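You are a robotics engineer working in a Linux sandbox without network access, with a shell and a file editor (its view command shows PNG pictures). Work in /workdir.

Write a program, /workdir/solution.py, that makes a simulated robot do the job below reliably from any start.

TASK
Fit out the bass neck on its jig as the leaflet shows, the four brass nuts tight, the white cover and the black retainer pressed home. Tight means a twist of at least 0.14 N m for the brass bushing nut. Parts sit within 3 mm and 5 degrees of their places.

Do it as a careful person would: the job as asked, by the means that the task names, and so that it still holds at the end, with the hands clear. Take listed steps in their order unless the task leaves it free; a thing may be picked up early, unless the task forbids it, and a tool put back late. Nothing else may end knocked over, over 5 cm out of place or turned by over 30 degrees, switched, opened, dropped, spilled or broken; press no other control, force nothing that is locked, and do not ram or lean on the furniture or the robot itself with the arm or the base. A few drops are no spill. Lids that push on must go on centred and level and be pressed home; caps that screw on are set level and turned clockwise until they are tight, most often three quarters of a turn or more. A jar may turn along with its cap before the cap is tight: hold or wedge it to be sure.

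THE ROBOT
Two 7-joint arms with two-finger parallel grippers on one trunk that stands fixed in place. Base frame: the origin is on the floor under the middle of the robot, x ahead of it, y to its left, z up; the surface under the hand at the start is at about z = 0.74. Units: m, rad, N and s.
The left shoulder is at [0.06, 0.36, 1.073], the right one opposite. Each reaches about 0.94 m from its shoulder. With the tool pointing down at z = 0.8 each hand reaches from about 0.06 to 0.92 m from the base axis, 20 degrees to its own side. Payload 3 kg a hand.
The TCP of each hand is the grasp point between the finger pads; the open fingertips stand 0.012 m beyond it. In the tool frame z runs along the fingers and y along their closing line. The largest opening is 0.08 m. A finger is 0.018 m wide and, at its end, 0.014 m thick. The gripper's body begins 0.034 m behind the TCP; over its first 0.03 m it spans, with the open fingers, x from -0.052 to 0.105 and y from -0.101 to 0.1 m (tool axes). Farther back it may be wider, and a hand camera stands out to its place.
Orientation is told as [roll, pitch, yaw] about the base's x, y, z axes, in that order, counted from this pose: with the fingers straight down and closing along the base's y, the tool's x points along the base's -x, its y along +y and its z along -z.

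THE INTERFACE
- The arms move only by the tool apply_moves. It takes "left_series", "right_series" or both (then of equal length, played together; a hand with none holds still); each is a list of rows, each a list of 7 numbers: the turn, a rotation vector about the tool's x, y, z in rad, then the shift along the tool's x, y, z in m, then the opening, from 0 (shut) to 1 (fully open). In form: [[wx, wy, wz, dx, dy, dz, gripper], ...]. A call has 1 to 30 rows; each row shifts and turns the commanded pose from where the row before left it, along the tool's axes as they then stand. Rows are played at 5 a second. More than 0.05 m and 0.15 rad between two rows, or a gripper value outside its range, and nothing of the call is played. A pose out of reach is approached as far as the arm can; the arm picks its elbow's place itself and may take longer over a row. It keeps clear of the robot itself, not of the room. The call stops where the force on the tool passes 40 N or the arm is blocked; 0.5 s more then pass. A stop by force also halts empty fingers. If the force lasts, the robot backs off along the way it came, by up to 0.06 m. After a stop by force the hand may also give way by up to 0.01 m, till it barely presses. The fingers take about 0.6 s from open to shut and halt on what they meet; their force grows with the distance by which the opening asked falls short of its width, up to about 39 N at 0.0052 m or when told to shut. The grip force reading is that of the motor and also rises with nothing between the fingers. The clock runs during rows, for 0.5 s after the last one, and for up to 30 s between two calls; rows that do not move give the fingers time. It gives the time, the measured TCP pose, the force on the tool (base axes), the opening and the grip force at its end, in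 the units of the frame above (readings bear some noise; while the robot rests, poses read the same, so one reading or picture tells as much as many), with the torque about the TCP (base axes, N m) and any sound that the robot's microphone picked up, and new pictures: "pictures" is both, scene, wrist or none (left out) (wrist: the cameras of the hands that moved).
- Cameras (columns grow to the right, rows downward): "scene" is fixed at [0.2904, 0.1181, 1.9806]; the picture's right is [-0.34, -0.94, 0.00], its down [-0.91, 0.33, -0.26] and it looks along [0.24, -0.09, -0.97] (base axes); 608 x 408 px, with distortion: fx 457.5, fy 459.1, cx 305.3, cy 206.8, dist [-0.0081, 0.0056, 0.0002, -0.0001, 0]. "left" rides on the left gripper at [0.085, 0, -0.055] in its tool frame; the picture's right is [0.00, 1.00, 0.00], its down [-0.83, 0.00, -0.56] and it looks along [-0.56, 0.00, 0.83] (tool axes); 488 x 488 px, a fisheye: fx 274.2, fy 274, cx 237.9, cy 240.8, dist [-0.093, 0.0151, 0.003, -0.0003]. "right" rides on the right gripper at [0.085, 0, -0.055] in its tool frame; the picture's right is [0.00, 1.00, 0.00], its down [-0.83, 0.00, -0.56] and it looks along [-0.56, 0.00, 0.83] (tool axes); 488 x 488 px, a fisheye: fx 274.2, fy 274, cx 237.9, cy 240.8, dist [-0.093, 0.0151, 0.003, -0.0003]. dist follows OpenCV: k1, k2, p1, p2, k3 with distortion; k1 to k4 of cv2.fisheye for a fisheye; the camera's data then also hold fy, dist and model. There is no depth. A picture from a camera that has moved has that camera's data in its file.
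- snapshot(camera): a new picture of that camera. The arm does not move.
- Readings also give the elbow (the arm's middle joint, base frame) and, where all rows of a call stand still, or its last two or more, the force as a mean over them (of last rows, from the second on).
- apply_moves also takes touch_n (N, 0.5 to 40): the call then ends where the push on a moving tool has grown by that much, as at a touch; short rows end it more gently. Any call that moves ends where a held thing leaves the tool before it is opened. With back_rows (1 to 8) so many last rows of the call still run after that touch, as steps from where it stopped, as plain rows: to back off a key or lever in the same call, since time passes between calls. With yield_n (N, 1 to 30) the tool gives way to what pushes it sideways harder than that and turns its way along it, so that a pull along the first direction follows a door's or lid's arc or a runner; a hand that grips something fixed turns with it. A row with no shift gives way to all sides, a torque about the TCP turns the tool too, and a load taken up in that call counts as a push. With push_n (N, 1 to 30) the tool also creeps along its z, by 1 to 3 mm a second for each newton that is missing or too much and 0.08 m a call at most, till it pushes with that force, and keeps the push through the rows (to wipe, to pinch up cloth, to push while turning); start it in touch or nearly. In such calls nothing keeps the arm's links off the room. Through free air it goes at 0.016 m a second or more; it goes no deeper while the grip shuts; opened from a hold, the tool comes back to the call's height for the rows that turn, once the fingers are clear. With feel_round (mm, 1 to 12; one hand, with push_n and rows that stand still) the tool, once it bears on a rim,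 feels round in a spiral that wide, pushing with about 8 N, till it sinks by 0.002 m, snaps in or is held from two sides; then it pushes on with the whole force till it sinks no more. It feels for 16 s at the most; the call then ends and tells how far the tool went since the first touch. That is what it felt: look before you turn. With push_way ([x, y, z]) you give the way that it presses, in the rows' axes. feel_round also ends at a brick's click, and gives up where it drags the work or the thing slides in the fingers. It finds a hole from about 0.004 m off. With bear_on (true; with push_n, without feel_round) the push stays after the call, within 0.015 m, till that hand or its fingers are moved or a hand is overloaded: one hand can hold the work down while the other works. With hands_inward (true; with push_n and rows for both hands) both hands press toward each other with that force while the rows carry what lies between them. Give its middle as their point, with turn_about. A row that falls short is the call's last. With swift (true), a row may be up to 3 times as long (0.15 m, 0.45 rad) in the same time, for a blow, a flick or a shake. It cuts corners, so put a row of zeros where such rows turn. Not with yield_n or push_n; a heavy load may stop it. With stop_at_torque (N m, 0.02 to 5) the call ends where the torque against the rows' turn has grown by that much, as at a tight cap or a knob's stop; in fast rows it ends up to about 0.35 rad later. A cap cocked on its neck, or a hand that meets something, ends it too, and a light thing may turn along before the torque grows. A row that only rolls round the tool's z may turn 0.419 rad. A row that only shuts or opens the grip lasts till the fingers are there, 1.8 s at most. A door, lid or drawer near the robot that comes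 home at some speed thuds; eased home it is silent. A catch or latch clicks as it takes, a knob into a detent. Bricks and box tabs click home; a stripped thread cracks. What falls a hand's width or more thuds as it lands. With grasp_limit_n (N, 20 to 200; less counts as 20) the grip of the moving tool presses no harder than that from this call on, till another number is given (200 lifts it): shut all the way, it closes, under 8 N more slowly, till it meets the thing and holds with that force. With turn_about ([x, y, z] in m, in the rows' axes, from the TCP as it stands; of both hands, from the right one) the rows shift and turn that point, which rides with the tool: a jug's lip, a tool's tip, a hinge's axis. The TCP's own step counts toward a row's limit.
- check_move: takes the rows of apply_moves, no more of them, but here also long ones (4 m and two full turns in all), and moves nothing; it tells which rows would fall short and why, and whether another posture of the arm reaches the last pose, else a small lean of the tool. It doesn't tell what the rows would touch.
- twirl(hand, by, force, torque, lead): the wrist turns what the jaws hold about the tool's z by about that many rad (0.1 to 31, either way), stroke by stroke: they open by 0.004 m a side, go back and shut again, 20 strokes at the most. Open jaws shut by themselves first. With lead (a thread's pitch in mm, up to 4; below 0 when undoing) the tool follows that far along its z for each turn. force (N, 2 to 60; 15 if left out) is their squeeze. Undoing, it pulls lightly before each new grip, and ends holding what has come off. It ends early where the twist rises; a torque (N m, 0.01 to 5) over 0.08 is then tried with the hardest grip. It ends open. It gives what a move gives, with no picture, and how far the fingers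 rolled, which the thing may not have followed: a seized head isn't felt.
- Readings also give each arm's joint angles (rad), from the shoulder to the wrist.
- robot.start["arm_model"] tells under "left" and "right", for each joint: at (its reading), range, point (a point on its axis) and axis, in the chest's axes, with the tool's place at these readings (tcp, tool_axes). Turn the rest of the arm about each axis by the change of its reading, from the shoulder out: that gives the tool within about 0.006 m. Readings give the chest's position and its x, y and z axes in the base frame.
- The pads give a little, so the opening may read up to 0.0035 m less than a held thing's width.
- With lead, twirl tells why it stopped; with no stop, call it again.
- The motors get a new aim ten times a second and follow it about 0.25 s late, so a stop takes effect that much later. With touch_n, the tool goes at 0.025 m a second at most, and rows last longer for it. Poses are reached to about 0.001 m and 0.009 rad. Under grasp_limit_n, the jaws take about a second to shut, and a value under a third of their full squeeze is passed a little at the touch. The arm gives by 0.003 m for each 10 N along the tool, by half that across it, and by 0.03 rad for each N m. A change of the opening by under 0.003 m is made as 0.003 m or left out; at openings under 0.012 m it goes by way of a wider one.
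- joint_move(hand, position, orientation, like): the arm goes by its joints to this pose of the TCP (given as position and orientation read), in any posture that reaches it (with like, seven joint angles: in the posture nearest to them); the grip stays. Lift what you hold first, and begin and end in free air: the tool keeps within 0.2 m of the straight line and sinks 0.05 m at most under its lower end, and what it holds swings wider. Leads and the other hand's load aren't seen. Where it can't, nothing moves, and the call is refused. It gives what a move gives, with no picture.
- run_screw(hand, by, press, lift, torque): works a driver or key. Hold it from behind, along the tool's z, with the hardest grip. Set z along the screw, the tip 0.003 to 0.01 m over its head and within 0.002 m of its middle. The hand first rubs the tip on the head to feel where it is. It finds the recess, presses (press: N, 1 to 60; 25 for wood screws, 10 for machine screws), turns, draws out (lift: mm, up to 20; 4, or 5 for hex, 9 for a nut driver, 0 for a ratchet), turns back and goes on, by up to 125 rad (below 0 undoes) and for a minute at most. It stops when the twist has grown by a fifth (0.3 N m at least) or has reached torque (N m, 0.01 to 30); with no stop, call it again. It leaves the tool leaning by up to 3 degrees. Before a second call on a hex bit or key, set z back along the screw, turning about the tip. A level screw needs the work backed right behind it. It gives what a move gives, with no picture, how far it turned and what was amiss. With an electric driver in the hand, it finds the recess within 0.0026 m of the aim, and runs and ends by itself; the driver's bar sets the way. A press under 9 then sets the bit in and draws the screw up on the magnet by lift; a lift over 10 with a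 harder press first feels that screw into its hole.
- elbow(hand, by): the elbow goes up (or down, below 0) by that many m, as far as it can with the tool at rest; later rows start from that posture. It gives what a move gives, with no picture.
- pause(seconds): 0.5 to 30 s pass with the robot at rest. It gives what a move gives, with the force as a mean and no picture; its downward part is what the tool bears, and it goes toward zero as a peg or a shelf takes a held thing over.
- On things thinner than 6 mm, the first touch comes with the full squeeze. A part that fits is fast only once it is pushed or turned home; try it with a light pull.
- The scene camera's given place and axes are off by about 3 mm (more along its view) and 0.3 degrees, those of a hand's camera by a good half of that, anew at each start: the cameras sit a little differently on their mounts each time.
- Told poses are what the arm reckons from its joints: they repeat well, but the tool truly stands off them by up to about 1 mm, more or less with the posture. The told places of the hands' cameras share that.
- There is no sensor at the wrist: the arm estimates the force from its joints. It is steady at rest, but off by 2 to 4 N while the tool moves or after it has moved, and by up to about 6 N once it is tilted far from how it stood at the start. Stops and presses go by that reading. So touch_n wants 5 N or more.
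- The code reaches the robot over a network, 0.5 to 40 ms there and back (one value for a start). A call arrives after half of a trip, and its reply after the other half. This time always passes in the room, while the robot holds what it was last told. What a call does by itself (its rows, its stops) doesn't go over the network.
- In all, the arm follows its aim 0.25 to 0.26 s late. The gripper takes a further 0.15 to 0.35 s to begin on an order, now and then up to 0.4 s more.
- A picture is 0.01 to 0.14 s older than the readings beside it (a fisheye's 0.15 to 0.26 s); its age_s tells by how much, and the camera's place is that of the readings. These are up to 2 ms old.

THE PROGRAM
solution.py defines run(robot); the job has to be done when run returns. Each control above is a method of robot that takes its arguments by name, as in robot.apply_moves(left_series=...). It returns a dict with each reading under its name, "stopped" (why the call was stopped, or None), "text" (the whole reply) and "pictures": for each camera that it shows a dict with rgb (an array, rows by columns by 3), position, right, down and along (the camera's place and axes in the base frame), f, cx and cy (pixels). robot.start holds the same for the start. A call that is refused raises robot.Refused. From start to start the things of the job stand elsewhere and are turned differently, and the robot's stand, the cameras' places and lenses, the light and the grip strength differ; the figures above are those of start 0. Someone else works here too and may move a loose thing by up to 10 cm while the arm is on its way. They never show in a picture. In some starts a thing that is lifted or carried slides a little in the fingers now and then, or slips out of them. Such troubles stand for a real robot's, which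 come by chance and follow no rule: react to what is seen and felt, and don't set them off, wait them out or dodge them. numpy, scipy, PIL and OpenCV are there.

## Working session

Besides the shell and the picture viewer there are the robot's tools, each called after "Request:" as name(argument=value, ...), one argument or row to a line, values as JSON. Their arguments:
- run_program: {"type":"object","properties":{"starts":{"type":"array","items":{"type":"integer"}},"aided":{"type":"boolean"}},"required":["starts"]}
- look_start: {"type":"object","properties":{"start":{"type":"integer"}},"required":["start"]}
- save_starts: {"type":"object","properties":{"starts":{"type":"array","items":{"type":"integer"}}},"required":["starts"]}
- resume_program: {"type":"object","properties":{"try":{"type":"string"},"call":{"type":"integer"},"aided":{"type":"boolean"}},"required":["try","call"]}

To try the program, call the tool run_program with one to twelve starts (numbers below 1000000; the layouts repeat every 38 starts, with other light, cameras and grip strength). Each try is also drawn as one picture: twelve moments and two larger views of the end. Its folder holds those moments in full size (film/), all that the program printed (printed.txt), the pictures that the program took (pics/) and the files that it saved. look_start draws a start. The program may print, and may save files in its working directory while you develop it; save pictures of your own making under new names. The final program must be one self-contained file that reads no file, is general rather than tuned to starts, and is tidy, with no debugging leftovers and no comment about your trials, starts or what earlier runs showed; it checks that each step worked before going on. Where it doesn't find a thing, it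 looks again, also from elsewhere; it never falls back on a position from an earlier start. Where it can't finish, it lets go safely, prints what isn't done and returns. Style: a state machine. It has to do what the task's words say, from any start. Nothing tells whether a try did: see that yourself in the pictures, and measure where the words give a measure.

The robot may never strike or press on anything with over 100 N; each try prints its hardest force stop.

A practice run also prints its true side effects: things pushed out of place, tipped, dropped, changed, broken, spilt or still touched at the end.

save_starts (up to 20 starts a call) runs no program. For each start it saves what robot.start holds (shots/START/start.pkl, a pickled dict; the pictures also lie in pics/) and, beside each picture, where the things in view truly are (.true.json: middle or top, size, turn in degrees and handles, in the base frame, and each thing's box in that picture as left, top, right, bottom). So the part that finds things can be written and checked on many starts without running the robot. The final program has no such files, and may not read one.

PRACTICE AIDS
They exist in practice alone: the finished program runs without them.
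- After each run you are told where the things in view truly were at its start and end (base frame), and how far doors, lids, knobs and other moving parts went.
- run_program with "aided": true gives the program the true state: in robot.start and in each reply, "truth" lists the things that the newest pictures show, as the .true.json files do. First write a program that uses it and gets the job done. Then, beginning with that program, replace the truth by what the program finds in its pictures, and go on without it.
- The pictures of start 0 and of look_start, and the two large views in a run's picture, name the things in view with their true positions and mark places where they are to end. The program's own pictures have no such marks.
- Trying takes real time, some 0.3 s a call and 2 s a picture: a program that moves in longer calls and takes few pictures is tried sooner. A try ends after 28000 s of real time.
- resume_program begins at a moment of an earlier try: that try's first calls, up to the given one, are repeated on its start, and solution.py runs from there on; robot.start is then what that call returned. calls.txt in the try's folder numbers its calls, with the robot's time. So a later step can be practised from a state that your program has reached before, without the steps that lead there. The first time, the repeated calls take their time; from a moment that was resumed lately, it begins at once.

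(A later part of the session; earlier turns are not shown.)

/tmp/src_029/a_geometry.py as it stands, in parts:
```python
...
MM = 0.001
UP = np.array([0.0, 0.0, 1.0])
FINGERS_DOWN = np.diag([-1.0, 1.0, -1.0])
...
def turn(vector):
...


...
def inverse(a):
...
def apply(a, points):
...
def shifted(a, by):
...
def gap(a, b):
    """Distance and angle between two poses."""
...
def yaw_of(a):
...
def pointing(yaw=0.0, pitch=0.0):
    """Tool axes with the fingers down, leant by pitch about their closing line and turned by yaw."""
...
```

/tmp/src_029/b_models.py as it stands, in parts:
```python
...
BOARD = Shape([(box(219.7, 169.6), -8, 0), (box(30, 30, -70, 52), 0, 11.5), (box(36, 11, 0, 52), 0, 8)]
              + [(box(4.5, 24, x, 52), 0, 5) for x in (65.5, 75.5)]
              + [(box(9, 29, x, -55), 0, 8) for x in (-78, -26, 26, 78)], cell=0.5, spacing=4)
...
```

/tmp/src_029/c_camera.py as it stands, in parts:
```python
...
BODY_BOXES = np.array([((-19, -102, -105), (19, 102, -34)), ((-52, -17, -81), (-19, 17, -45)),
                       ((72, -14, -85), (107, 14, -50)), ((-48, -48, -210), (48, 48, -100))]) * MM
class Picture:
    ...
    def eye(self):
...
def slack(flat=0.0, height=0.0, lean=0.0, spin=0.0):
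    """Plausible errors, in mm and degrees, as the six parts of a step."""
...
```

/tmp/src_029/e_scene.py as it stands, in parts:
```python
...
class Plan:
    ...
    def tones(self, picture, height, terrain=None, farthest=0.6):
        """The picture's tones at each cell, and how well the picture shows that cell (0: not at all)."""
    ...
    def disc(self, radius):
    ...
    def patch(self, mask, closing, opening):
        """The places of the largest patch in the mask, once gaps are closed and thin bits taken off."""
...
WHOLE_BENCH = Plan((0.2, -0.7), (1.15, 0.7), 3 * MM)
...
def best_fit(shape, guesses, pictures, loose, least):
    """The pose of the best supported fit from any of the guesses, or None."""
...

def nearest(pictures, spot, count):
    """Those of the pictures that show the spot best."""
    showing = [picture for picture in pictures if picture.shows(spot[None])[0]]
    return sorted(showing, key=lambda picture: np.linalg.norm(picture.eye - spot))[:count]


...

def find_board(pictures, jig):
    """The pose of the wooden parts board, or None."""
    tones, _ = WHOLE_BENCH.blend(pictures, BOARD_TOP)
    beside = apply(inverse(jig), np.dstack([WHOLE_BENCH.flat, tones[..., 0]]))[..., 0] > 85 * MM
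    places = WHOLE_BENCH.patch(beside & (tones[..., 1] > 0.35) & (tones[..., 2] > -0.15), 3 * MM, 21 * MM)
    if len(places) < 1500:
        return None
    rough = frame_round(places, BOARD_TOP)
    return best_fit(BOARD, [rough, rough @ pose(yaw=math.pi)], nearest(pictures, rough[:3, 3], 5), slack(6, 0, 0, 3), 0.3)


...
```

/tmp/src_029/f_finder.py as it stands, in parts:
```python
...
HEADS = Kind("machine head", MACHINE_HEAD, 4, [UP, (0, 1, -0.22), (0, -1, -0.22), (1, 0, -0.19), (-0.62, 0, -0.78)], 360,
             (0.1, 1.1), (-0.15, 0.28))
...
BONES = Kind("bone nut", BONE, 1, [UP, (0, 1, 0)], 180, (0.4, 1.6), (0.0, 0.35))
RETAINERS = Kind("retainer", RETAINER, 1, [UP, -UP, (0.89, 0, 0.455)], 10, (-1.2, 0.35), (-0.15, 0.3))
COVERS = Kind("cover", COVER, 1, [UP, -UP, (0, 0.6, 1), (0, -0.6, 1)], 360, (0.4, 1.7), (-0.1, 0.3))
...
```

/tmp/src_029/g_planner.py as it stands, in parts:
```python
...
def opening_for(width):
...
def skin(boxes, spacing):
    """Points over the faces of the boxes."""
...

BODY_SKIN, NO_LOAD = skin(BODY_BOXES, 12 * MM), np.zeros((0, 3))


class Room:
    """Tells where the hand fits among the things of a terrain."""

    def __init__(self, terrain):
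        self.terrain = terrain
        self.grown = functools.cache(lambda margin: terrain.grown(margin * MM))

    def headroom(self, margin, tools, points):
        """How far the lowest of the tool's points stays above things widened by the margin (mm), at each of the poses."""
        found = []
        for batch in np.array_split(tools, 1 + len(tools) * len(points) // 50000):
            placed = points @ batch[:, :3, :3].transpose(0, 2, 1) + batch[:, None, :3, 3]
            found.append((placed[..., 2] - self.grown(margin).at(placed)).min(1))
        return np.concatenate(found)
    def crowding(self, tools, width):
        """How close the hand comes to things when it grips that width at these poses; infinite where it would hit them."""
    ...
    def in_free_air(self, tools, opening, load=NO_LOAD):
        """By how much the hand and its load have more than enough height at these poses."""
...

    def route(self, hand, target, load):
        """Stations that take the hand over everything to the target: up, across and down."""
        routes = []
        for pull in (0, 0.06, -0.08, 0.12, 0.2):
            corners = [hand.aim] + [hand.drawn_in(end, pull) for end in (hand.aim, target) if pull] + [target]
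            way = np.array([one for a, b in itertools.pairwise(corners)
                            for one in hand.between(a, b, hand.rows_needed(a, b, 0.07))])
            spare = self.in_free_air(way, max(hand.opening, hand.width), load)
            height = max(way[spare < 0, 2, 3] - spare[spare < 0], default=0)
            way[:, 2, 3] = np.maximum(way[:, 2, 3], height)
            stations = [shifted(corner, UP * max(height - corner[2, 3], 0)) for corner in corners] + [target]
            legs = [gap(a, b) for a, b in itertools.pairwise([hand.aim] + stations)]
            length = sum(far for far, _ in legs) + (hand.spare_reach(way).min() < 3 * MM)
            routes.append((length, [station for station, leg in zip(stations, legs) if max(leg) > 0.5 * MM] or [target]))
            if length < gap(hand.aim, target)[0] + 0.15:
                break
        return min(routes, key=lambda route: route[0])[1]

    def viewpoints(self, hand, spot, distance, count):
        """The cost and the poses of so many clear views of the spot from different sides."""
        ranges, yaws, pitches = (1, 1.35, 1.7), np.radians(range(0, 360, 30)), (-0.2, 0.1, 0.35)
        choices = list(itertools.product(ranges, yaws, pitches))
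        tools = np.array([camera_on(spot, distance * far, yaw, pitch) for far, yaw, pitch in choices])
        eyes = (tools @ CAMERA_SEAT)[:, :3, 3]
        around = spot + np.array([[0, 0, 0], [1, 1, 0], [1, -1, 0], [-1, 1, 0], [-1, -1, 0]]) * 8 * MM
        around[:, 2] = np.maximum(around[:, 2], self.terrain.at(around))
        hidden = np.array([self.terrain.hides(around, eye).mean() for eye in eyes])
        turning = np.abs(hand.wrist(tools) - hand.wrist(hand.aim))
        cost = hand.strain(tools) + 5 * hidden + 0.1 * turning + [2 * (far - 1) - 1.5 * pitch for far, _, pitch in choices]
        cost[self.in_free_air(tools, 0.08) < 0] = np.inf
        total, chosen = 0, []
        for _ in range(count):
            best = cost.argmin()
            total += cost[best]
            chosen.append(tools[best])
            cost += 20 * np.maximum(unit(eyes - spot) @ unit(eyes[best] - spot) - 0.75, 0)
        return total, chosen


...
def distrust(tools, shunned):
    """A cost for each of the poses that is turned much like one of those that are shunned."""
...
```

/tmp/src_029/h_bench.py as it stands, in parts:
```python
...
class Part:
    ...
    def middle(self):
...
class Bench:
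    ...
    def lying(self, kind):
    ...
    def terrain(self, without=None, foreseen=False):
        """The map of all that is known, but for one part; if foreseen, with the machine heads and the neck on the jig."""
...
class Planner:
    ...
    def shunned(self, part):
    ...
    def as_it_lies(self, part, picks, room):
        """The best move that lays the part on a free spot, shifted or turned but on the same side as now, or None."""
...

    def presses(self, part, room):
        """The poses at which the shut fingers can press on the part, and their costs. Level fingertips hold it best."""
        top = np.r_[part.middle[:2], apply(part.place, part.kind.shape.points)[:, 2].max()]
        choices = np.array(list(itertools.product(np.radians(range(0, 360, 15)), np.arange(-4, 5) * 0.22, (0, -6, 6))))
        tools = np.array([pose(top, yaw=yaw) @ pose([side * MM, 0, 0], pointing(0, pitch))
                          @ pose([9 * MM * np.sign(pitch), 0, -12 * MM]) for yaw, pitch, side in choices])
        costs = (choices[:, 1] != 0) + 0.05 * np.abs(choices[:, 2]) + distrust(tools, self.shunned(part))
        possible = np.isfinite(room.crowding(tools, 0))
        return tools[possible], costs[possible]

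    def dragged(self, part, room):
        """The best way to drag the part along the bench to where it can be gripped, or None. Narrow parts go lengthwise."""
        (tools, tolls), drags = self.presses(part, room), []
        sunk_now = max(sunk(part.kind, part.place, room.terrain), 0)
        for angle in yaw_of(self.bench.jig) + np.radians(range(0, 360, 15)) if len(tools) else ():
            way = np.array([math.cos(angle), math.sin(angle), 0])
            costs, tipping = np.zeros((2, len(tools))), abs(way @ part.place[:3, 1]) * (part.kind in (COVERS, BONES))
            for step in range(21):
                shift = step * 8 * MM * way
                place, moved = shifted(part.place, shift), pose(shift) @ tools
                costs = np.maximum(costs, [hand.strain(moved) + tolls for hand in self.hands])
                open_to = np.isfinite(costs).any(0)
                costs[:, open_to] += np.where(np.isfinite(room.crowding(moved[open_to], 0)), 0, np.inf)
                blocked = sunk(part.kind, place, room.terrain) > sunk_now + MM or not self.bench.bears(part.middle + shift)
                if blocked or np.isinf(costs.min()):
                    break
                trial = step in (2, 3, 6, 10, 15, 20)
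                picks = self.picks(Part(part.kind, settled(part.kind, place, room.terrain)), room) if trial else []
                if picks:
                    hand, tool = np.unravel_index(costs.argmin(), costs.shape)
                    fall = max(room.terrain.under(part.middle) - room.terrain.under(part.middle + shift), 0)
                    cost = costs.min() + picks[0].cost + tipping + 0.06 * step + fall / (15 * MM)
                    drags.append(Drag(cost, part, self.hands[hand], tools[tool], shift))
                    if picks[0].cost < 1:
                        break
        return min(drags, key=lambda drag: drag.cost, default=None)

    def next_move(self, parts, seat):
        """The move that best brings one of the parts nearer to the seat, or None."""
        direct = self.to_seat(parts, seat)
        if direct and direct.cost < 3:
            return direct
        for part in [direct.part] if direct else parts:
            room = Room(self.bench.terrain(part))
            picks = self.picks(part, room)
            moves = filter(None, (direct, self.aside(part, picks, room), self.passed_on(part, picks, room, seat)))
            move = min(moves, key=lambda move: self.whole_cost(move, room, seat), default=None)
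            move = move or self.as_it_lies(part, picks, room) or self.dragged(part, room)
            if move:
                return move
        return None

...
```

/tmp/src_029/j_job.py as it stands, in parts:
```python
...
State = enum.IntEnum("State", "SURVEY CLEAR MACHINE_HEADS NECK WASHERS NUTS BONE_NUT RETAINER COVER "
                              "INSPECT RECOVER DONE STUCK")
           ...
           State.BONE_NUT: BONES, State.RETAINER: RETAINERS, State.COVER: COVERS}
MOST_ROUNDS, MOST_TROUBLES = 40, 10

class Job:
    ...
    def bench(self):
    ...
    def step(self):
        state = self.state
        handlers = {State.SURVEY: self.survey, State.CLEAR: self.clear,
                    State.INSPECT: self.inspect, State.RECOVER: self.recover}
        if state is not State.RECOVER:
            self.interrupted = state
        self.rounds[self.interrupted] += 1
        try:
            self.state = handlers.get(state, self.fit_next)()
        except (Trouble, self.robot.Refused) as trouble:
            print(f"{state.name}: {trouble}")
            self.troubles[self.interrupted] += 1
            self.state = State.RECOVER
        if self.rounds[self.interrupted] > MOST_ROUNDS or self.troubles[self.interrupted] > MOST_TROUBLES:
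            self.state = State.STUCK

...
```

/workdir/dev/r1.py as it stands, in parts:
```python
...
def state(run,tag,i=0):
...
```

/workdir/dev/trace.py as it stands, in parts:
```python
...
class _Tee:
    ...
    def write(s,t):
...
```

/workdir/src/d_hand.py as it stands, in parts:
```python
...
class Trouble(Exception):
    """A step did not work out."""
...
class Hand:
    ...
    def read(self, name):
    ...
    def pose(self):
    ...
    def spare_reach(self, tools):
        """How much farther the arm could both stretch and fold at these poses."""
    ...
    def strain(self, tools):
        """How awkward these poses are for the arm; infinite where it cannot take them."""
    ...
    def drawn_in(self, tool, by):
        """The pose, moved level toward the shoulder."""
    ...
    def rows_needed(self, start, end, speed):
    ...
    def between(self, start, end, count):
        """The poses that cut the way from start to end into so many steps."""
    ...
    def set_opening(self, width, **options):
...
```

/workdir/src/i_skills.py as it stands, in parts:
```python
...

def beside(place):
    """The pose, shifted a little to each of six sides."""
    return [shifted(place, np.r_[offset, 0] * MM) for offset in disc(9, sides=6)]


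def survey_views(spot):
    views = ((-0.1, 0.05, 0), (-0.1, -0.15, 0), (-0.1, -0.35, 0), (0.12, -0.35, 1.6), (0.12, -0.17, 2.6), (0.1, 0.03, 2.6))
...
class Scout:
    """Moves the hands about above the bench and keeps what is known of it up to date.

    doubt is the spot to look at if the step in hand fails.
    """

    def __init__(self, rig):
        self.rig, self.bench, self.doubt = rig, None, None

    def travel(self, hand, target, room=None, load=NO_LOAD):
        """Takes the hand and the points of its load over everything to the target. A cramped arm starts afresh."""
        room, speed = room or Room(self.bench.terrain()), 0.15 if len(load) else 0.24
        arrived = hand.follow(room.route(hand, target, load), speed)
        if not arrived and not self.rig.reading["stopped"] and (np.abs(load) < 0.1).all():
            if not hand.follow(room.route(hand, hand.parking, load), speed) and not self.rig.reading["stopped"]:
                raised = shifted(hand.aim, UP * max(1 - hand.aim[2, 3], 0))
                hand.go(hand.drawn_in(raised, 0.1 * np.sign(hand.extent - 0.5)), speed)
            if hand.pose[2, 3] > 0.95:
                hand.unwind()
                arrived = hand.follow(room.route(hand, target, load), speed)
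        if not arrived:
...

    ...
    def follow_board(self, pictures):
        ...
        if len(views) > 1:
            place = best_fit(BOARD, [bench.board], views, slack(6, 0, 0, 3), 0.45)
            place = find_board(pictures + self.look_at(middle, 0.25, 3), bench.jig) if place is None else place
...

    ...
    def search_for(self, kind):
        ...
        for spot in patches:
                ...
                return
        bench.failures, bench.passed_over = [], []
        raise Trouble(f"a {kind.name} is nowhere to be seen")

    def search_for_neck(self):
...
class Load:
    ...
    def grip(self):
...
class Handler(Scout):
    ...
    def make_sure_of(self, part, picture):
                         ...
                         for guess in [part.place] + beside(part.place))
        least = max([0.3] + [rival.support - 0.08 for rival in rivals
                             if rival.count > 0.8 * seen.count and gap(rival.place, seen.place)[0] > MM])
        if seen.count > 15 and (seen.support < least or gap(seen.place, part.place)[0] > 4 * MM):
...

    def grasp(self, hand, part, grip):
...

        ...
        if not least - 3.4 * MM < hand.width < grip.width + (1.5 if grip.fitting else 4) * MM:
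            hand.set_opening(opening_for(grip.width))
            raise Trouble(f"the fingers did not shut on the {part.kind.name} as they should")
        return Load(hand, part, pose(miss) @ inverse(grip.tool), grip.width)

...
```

```bash
cd /workdir && python3 - <<'E'
def sub(p,old,new):
    s=open(p).read(); assert s.count(old)==1,(p,old,s.count(old)); open(p,'w').write(s.replace(old,new))

# board
sub('src/i_skills.py','''def beside(place):
    """The pose, shifted a little to each of six sides."""
    return [shifted(place, np.r_[offset, 0] * MM) for offset in disc(9, sides=6)]


''','')
sub('src/e_scene.py','''def nearest(pictures, spot, count):''','''def beside(place):
    """The pose, shifted a little to each of six sides."""
    return [shifted(place, np.r_[offset, 0] * MM) for offset in disc(9, sides=6)]


def nearest(pictures, spot, count):''')
sub('src/e_scene.py','''def find_board(pictures, jig):''','''def fit_board(guesses, pictures):
    """The board's pose near one of the guesses, or None. As two of its edges alone can hold a fit, it is tried all round."""
    for least in (0, 0, 0.45):
        place = best_fit(BOARD, [one for guess in guesses for one in [guess] + beside(guess)], pictures,
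                         slack(6, 0, 0, 3), least)
        guesses = [place]
        if place is None:
            break
    return place


def find_board(pictures, jig):''')
sub('src/e_scene.py','''    beside = apply(inverse(jig), np.dstack([WHOLE_BENCH.flat, tones[..., 0]]))[..., 0] > 85 * MM
    places = WHOLE_BENCH.patch(beside & (tones[..., 1] > 0.35) & (tones[..., 2] > -0.15), 3 * MM, 21 * MM)''',
'''    past_jig = apply(inverse(jig), np.dstack([WHOLE_BENCH.flat, tones[..., 0]]))[..., 0] > 85 * MM
    places = WHOLE_BENCH.patch(past_jig & (tones[..., 1] > 0.35) & (tones[..., 2] > -0.15), 3 * MM, 21 * MM)''')
sub('src/e_scene.py','''    return best_fit(BOARD, [rough, rough @ pose(yaw=math.pi)], nearest(pictures, rough[:3, 3], 5), slack(6, 0, 0, 3), 0.3)''',
'''    return fit_board([rough, rough @ pose(yaw=math.pi)], nearest(pictures, rough[:3, 3], 5))''')
sub('src/i_skills.py','''place = best_fit(BOARD, [bench.board], views, slack(6, 0, 0, 3), 0.45)''','''place = fit_board([bench.board], views)''')

# the check before a pick
sub('src/i_skills.py','''        least = max([0.3] + [rival.support - 0.08 for rival in rivals
                             if rival.count > 0.8 * seen.count and gap(rival.place, seen.place)[0] > MM])''',
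'''        rivals = [rival for rival in rivals if rival.count > 0.8 * seen.count and gap(rival.place, seen.place)[0] > MM]
        least = max([0.3 if part.kind in (HEADS, RETAINERS) else 0.42] + [rival.support - 0.08 for rival in rivals])''')
sub('src/i_skills.py','''            hand.set_opening(opening_for(grip.width))
            raise Trouble(f"the fingers did not shut''','''            hand.set_opening(opening_for(max(grip.width, hand.width)))
            raise Trouble(f"the fingers did not shut''')

# fruitless searches
sub('src/i_skills.py','''    doubt is the spot to look at if the step in hand fails.
    """

    def __init__(self, rig):
        self.rig, self.bench, self.doubt = rig, None, None''','''    doubt is the spot to look at if the step in hand fails.
    """

    def __init__(self, rig):
        self.rig, self.bench, self.doubt, self.vain_searches = rig, None, None, 0''')
sub('src/i_skills.py','''        bench.failures, bench.passed_over = [], []
''','''        bench.failures, bench.passed_over = [], []
        self.vain_searches += 1
''')
sub('src/j_job.py','MOST_ROUNDS, MOST_TROUBLES = 40, 10','MOST_ROUNDS, MOST_TROUBLES, MOST_SEARCHES = 40, 10, 3')
sub('src/j_job.py','''        if self.rounds[self.interrupted] > MOST_ROUNDS or self.troubles[self.interrupted] > MOST_TROUBLES:
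            self.state = State.STUCK''','''        if (self.rounds[self.interrupted] > MOST_ROUNDS or self.troubles[self.interrupted] > MOST_TROUBLES
                or self.fitter.vain_searches > MOST_SEARCHES):
            self.state = State.STUCK''')

# routes
s=open('src/g_planner.py').read()
old=s[s.index('    def route(self, hand, target, load):'):s.index('    def viewpoints(')]
new='''    def stations(self, hand, corners, load):
        """The poses that lead by way of the corners over everything: up, across and down, or with a small load as low
        as the things on the way allow. Also how much the arm has to spare of its reach."""
        legs = [hand.between(a, b, hand.rows_needed(a, b, 0.07))[1:] for a, b in itertools.pairwise(corners)]
        way = np.array(corners[:1] + [one for leg in legs for one in leg])
        spare = self.in_free_air(way, max(hand.opening, hand.width), load)
        needed = ndimage.maximum_filter1d(way[:, 2, 3] - spare, 3)
        heights = np.maximum(way[:, 2, 3], needed if is_small(load) else max((way[:, 2, 3] - spare)[spare < 0], default=0))
        bends = taut(heights)
        way[:, 2, 3] = np.interp(range(len(way)), bends, heights[bends])
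        return list(way[np.union1d(bends, np.cumsum([len(leg) for leg in legs]))]) + corners[-1:], hand.spare_reach(way).min()

    def route(self, hand, target, load):
        """Stations that take the hand to the target, if need be nearer to its shoulder or farther from it."""
        routes = []
        for pull in (0, 0.06, -0.08, 0.12, 0.2):
            corners = [hand.aim] + [hand.drawn_in(end, pull) for end in (hand.aim, target) if pull] + [target]
            stations, spare = self.stations(hand, corners, load)
            legs = [gap(a, b) for a, b in itertools.pairwise([hand.aim] + stations)]
            length = sum(far for far, _ in legs) + (spare < 3 * MM)
            routes.append((length, [station for station, leg in zip(stations, legs) if max(leg) > 0.5 * MM] or [target]))
            if length < gap(hand.aim, target)[0] + 0.15:
                break
        return min(routes, key=lambda route: route[0])[1]

'''
s=s.replace(old,new)
s=s.replace('''BODY_SKIN, NO_LOAD = skin(BODY_BOXES, 12 * MM), np.zeros((0, 3))
''','''BODY_SKIN, NO_LOAD = skin(BODY_BOXES, 12 * MM), np.zeros((0, 3))


def is_small(load):
    return 0 < np.abs(load).max(initial=0) < 0.1


def taut(heights):
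    """The indices at which a string bends that is drawn taut over a row of posts of these heights."""
    bends = [0]
    while bends[-1] < len(heights) - 1:
        rises = heights[bends[-1] + 1:] - heights[bends[-1]]
        slopes = rises / np.arange(1, len(rises) + 1)
        bends.append(bends[-1] + 1 + np.flatnonzero(slopes > slopes.max() - 0.05 * MM)[-1])
    return bends
''')
open('src/g_planner.py','w').write(s)
sub('src/i_skills.py','''and (np.abs(load) < 0.1).all():''','''and (is_small(load) or not len(load)):''')

# drags
s=open('src/h_bench.py').read()
old=s[s.index('    def presses(self, part, room):'):s.index('        sunk_now = max(')]
new='''    def presses(self, part, room, finely):
        """The poses at which the shut fingers can press on the part, and their costs. Level fingertips hold it best.

        If finely, there are more leans to choose from, and a long part may be pressed toward either end.
        """
        top = np.r_[part.middle[:2], apply(part.place, part.kind.shape.points)[:, 2].max()]
        pitches = np.arange(-8, 9, 1 if finely else 2) * 0.11
        ends = (0, -9, 9) if finely and part.kind in (COVERS, BONES) else (0,)
        choices = np.array(list(itertools.product(np.radians(range(0, 360, 15)), pitches, (0, -6, 6), ends)))
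        tools = np.array([pose(top + end * MM * part.place[:3, 0], yaw=yaw) @ pose([side * MM, 0, 0], pointing(0, pitch))
                          @ pose([9 * MM * np.sign(pitch), 0, -12 * MM]) for yaw, pitch, side, end in choices])
        costs = (choices[:, 1] != 0) + 0.05 * np.abs(choices[:, 2:]).sum(1) + distrust(tools, self.shunned(part))
        possible = np.isfinite(room.crowding(tools, 0))
        return tools[possible], costs[possible]

    def dragged(self, part, room, finely=False):
        """The best way to drag the part along the bench to where it can be gripped, or None. Narrow parts go lengthwise."""
        (tools, tolls), drags = self.presses(part, room, finely), []
'''
s=s.replace(old,new)
s=s.replace('''            move = move or self.as_it_lies(part, picks, room) or self.dragged(part, room)
''','''            move = move or self.as_it_lies(part, picks, room) or self.dragged(part, room) or self.dragged(part, room, True)
''')
open('src/h_bench.py','w').write(s)
E
cat > dev/q13.py <<'E'
from r1 import *
import time
run='029_start73'
job=state(run,'COVER',0); b=job.fitter.bench; part=b.lying(COVERS)[0]; P0=part.place
pl=job.planner; h=pl.hands[0]
for d in ([0,0,0],[2,0,0],[-1,-1,0],[1,3,0]):
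    part.place=shifted(P0,np.array(d)*MM); room=Room(b.terrain(part)); t=time.time()
    T,c=pl.presses(part,room,True); st=h.strain(T); 
    print(d,[(round(math.degrees(yaw_of(T[i,:3,:3]@FINGERS_DOWN))),round(math.degrees(math.acos(-T[i,2,2]))),round(h.spare_reach(T[i])*1e3,1),(apply(inverse(part.place),apply(T[i],[-9*MM,0,12*MM]))*1e3).round()[:2]) for i in np.where(np.isfinite(st))[0]])
    m=pl.dragged(part,room,True); print('  ',m and (round(m.cost,1),m.shift.round(3)),round(time.time()-t))
E
cd dev; python3 q13.py
```

```text
[0, 0, 0] [(30, 32, np.float64(15.2), array([ 1., -5.]))]
   (np.float64(7.4), array([ 0.  , -0.08,  0.  ])) 1
[2, 0, 0] []
   None 0
[-1, -1, 0] [(30, 32, np.float64(16.3), array([ 1., -5.]))]
   (np.float64(7.3), array([ 0.  , -0.08,  0.  ])) 1
[1, 3, 0] []
   None 0
```

```bash
cd /workdir && cat > dev/q13.py <<'E'
from r1 import *
run='029_start73'
job=state(run,'COVER',0); b=job.fitter.bench; part=b.lying(COVERS)[0]; P0=part.place
pl=job.planner; room=Room(b.terrain(part)); h=pl.hands[0]
for d in ([0,0,0],[2,3,0]):
 part.place=shifted(P0,np.array(d)*MM)
 top=np.r_[part.middle[:2], apply(part.place, part.kind.shape.points)[:, 2].max()]
 for off in (9,):
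  for roll,cy in ((0,0),(0,-8),(0,8),(6,14),(12,14),(18,14),(-12,-14)):
    out=[]
    for yaw in range(0,360,5):
      for pitch in range(-60,61,3):
            T=pose(top+part.place[:3,0]*off*MM,yaw=math.radians(yaw))@pose([0,0,0],pointing(0,math.radians(pitch))@turn([math.radians(roll),0,0]))@pose([9*MM*np.sign(pitch),-cy*MM,-12*MM])
            out.append((yaw,pitch,roll,T))
    T=np.array([o[3] for o in out]); ok=np.isfinite(room.crowding(T,0)); sp=h.spare_reach(T); st=h.strain(T)
    I=sorted(np.where(ok&np.isfinite(st))[0],key=lambda i:(st[i],-sp[i]))
    low=[round((apply(T[i],np.array([[x,y,12] for x in (-9,9) for y in (-14,14)])*MM)[:,2].min()-top[2])*1e3,1) for i in I[:1]]
    print(d,'off',off,'roll',roll,'cy',cy,len(I),low,[(out[i][:2],round(sp[i]*1e3)) for i in I[:7]])
E
cd dev; python3 q13.py
```

```text
[0, 0, 0] off 9 roll 0 cy 0 0 [] []
[0, 0, 0] off 9 roll 0 cy -8 1 [np.float64(-0.0)] [((35, -30), 8)]
[0, 0, 0] off 9 roll 0 cy 8 0 [] []
[0, 0, 0] off 9 roll 6 cy 14 1 [np.float64(-0.0)] [((40, -33), 8)]
[0, 0, 0] off 9 roll 12 cy 14 6 [np.float64(-0.0)] [((45, -33), 12), ((45, -30), 8), ((50, -33), 10), ((190, 51), 34), ((55, -33), 6), ((190, 54), 34)]
[0, 0, 0] off 9 roll 18 cy 14 15 [np.float64(-0.0)] [((50, -33), 17), ((50, -30), 14), ((55, -33), 15), ((55, -30), 12), ((50, -27), 10), ((60, -33), 12), ((55, -27), 9)]
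[0, 0, 0] off 9 roll -12 cy -14 0 [] []
[2, 3, 0] off 9 roll 0 cy 0 0 [] []
[2, 3, 0] off 9 roll 0 cy -8 0 [] []
[2, 3, 0] off 9 roll 0 cy 8 0 [] []
[2, 3, 0] off 9 roll 6 cy 14 0 [] []
[2, 3, 0] off 9 roll 12 cy 14 3 [np.float64(-0.0)] [((45, -33), 10), ((50, -33), 7), ((190, 57), 32)]
[2, 3, 0] off 9 roll 18 cy 14 9 [np.float64(-0.0)] [((50, -33), 15), ((55, -33), 13), ((55, -30), 10), ((60, -33), 10), ((55, -27), 6), ((60, -30), 8), ((65, -33), 7)]
[2, 3, 0] off 9 roll -12 cy -14 0 [] []
```

```bash
cd /workdir && python3 - <<'E'
s=open('src/h_bench.py').read()
old=s[s.index('    def presses(self, part, room, finely):'):s.index('        possible = np.isfinite(room.crowding(tools, 0))')]
new='''    def presses(self, part, room, slanting):
        """The poses at which the shut fingers can press on the part, and their costs. Level fingertips hold it best.

        If slanting, the hand also leans to its side, and presses with a corner of a finger toward an end of a long part.
        """
        top = np.r_[part.middle[:2], apply(part.place, part.kind.shape.points)[:, 2].max()]
        ends = (0, -8, 8) if part.kind in (COVERS, BONES) else (0,)
        ways = (np.arange(-8, 9) * 0.11, (-0.3, 0.3), (0,), ends) if slanting else (np.arange(-4, 5) * 0.22, (0,), (0, -6, 6), (0,))
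        choices = np.array(list(itertools.product(np.radians(range(0, 360, 15)), *ways)))
        tools = np.array([pose(top + end * MM * part.place[:3, 0], yaw=yaw) @ pose([side * MM, 0, 0], pointing(0, pitch))
                          @ pose(axes=turn([slant, 0, 0])) @ pose(np.array([9 * np.sign(pitch), -14 * np.sign(slant), -12]) * MM)
                          for yaw, pitch, slant, side, end in choices])
        costs = (choices[:, 1] != 0) + 0.05 * np.abs(choices[:, 3:]).sum(1) + distrust(tools, self.shunned(part))
'''
s=s.replace(old,new).replace('def dragged(self, part, room, finely=False)','def dragged(self, part, room, slanting=False)').replace('self.presses(part, room, finely)','self.presses(part, room, slanting)')
open('src/h_bench.py','w').write(s)
E
cat > dev/q13.py <<'E'
from r1 import *
import time
run='029_start73'
job=state(run,'COVER',0); b=job.fitter.bench; part=b.lying(COVERS)[0]; P0=part.place
pl=job.planner; h=pl.hands[0]
for d in ([0,0,0],[2,0,0],[-1,-1,0],[1,3,0],[4,4,0]):
    part.place=shifted(P0,np.array(d)*MM); room=Room(b.terrain(part)); t=time.time()
    T,c=pl.presses(part,room,True); st=h.strain(T); 
    print(d,[(round(math.degrees(yaw_of(T[i,:3,:3]@FINGERS_DOWN))),round(math.degrees(math.acos(-T[i,2,2]))),round(h.spare_reach(T[i])*1e3)) for i in np.where(np.isfinite(st))[0]])
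    m=pl.dragged(part,room,True); print('  ',m and (round(m.cost,1),m.shift.round(3),round(math.degrees(yaw_of(m.tool[:3,:3]@FINGERS_DOWN)))),round(time.time()-t))
E
cd dev; python3 q13.py
```

```text
[0, 0, 0] [(55, 35, 9)]
   (np.float64(6.4), array([-0.041, -0.155,  0.   ]), 55) 1
[2, 0, 0] [(55, 35, 7)]
   (np.float64(6.5), array([-0.041, -0.155,  0.   ]), 55) 1
[-1, -1, 0] [(55, 35, 10)]
   (np.float64(6.3), array([-0.041, -0.155,  0.   ]), 55) 1
[1, 3, 0] [(55, 35, 8)]
   (np.float64(6.5), array([-0.041, -0.155,  0.   ]), 55) 1
[4, 4, 0] []
   None 0
```

```bash
cd /workdir && sed -n 1,100p src/a_geometry.py
```

```text
"""Fits out a bass neck on its jig in the leaflet's order: machine heads, neck, washers, nuts, bone nut, retainer, cover.

Everything is found by fitting the edges of simple models of the kit to the pictures of the hand cameras. A planner
chooses hand and grip for each part, every step is checked by sight or touch, and Job, at the end, is the state machine.
"""
import collections
import contextlib
import copy
import enum
import functools
import itertools
import math

import cv2
import numpy as np
from scipy import ndimage, optimize, spatial
from scipy.spatial.transform import Rotation

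MM = 0.001
UP = np.array([0.0, 0.0, 1.0])
FINGERS_DOWN = np.diag([-1.0, 1.0, -1.0])


# ---------------------------------------------------------------- poses (4 x 4 matrices)

def turn(vector):
    return Rotation.from_rotvec(vector).as_matrix()


def turn_vector(matrix):
    return Rotation.from_matrix(matrix[:3, :3]).as_rotvec()


def pose(place=(0, 0, 0), axes=None, yaw=0.0):
    result = np.eye(4)
    result[:3, :3] = turn(UP * yaw) if axes is None else axes
    result[:3, 3] = place
    return result


def inverse(a):
    return pose(-a[:3, :3].T @ a[:3, 3], a[:3, :3].T)


def apply(a, points):
    return np.asarray(points, float) @ a[:3, :3].T + a[:3, 3]


def shifted(a, by):
    return pose(a[:3, 3] + by, a[:3, :3])


def nudged(a, step):
    """The pose shifted by step[:3] and turned about its own origin by step[3:], both in outer axes."""
    return pose(a[:3, 3] + step[:3], turn(step[3:6]) @ a[:3, :3])


def step_between(a, b):
    """The step by which nudged() takes a to b."""
    return np.r_[b[:3, 3] - a[:3, 3], turn_vector(b[:3, :3] @ a[:3, :3].T)]


def gap(a, b):
    """Distance and angle between two poses."""
    return np.linalg.norm(a[:3, 3] - b[:3, 3]), np.linalg.norm(turn_vector(a[:3, :3].T @ b[:3, :3]))


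def yaw_of(a):
    return np.arctan2(a[..., 1, 0] - a[..., 0, 1], a[..., 0, 0] + a[..., 1, 1])


def tilt_of(a):
    return math.acos(np.clip(a[2, 2], -1, 1))


def wrap(angle, period=2 * math.pi):
    return (angle + period / 2) % period - period / 2


def unit(vector):
    return vector / (np.linalg.norm(vector, axis=-1, keepdims=True) + 1e-12)


def turn_onto(a, b):
    """The least turn that takes the direction a to the direction b."""
    axis = np.cross(a, b)
    if np.linalg.norm(axis) < 1e-6:
        axis = 1e-9 * unit(np.cross(a, [0.0, 1.0, 0.0] if abs(a[1]) < 0.9 else [1.0, 0.0, 0.0]))
    return turn(axis / np.linalg.norm(axis) * math.atan2(np.linalg.norm(axis), a @ b))


def pointing(yaw=0.0, pitch=0.0):
    """Tool axes with the fingers down, leant by pitch about their closing line and turned by yaw."""
    return turn(UP * yaw) @ turn([0, pitch, 0]) @ FINGERS_DOWN


# ---------------------------------------------------------------- shapes (drawn in mm, kept in m)

def box(length, width, x=0.0, y=0.0):
    return np.array([[-1, -1], [1, -1], [1, 1], [-1, 1]]) * [length / 2, width / 2] + [x, y]
```

```bash
cd /workdir && python3 - <<'E'
s=open('src/h_bench.py').read()
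old=s[s.index('    def presses(self, part, room, slanting):'):s.index('    def dragged(')]
new='''    def presses(self, part, room, slanting):
        """The poses at which the shut fingers can press on the part, and their costs. Level fingertips hold it best.

        If slanting, the hand also leans to its side and presses with a finger's corner, on a long part toward an end.
        """
        top = np.r_[part.middle[:2], apply(part.place, part.kind.shape.points)[:, 2].max()]
        ranges = range(0, 360, 15), np.arange(-4, 5) * 12.6, [0], (0, -6, 6), [0]
        if slanting:
            ends = (0, -8, 8) if part.kind in (COVERS, BONES) else (0,)
            ranges = range(0, 360, 5), range(-60, 61, 3), (-18, -12, 12, 18), [0], ends
        choices = np.array(list(itertools.product(*ranges)))
        yaw, pitch, _, side, end = choices.T
        tools = np.tile(np.eye(4), (len(choices), 1, 1))
        tools[:, :3, :3] = Rotation.from_euler("ZYX", choices[:, :3], degrees=True).as_matrix() @ FINGERS_DOWN
        lowest = np.c_[np.sign(tools[:, 2, :2].round(6)) * [-9, -14], np.full(len(tools), 12)]
        aside = side[:, None] * turn(UP * np.radians(yaw)[:, None])[:, :, 0] + end[:, None] * part.place[:3, 0]
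        tools[:, :3, 3] = top + (aside - np.einsum("nij,nj->ni", tools[:, :3, :3], lowest)) * MM
        costs = (pitch != 0) + 0.05 * np.abs(side + end) + distrust(tools, self.shunned(part))
        worth = costs + np.min([hand.strain(tools) for hand in self.hands], 0)
        worth[np.isfinite(worth)] += np.where(np.isfinite(room.crowding(tools[np.isfinite(worth)], 0)), 0, np.inf)
        best = np.argsort(worth)[:min(np.isfinite(worth).sum(), 650)]
        return tools[best], costs[best]

'''
s=s.replace(old,new)
open('src/h_bench.py','w').write(s)
E
cat > dev/q13.py <<'E'
from r1 import *
import time
run='029_start73'
job=state(run,'COVER',0); b=job.fitter.bench; part=b.lying(COVERS)[0]; P0=part.place
pl=job.planner; h=pl.hands[0]
for d in ([0,0,0],[2,0,0],[-1,-1,0],[1,3,0],[4,4,0],[0,-10,0],[0,-20,0]):
    part.place=shifted(P0,np.array(d)*MM); room=Room(b.terrain(part)); t=time.time()
    T,c=pl.presses(part,room,True); st=h.strain(T); 
    print(d,len(T),[(round(math.degrees(yaw_of(T[i,:3,:3]@FINGERS_DOWN))),round(math.degrees(math.acos(-T[i,2,2]))),round(h.spare_reach(T[i])*1e3)) for i in np.where(np.isfinite(st))[0]][:8])
    for sl in (False,True):
        m=pl.dragged(part,room,sl); print('  ',m and (round(m.cost,1),m.shift.round(3),round(math.degrees(yaw_of(m.tool[:3,:3]@FINGERS_DOWN)))),round(time.time()-t))
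E
cd dev; python3 q13.py
```

```text
[0, 0, 0] 19 [(45, 37, 16), (50, 37, 6), (45, 35, 13), (50, 37, 14), (50, 35, 11), (41, 35, 11), (55, 37, 12), (51, 32, 8)]
   None 0
   (np.float64(4.9), array([-0.08, -0.  ,  0.  ]), 42) 1
[2, 0, 0] 11 [(45, 37, 14), (50, 37, 12), (50, 35, 9), (41, 35, 9), (55, 37, 10), (55, 35, 7), (46, 35, 7), (60, 37, 7)]
   None 0
   (np.float64(5.4), array([-0.057, -0.057,  0.   ]), 50) 1
[-1, -1, 0] 25 [(45, 37, 9), (45, 37, 17), (50, 37, 7), (45, 35, 14), (50, 37, 15), (50, 35, 12), (41, 35, 12), (46, 32, 10)]
   None 0
   (np.float64(4.8), array([-0.08, -0.  ,  0.  ]), 42) 1
[1, 3, 0] 12 [(45, 37, 15), (50, 37, 13), (50, 35, 10), (41, 35, 10), (55, 37, 10), (51, 32, 6), (55, 35, 8), (46, 35, 7)]
   None 0
   (np.float64(5.4), array([-0.057, -0.057,  0.   ]), 50) 1
[4, 4, 0] 5 [(50, 37, 10), (50, 35, 7), (55, 37, 7), (-166, 53, 29), (-166, 56, 29)]
   None 0
   (np.float64(5.6), array([-0.057, -0.057,  0.   ]), 50) 1
[0, -10, 0] 28 [(40, 37, 19), (45, 37, 9), (45, 37, 17), (40, 35, 15), (45, 35, 6), (50, 37, 7), (45, 35, 14), (50, 37, 15)]
   None 0
   (np.float64(4.8), array([-0.069, -0.04 ,  0.   ]), 45) 1
[0, -20, 0] 38 [(40, 37, 12), (40, 37, 20), (45, 37, 11), (40, 35, 9), (45, 37, 18), (40, 35, 16), (36, 35, 8), (45, 35, 7)]
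   None 0
   (np.float64(4.7), array([-0.08, -0.  ,  0.  ]), 51) 2
```

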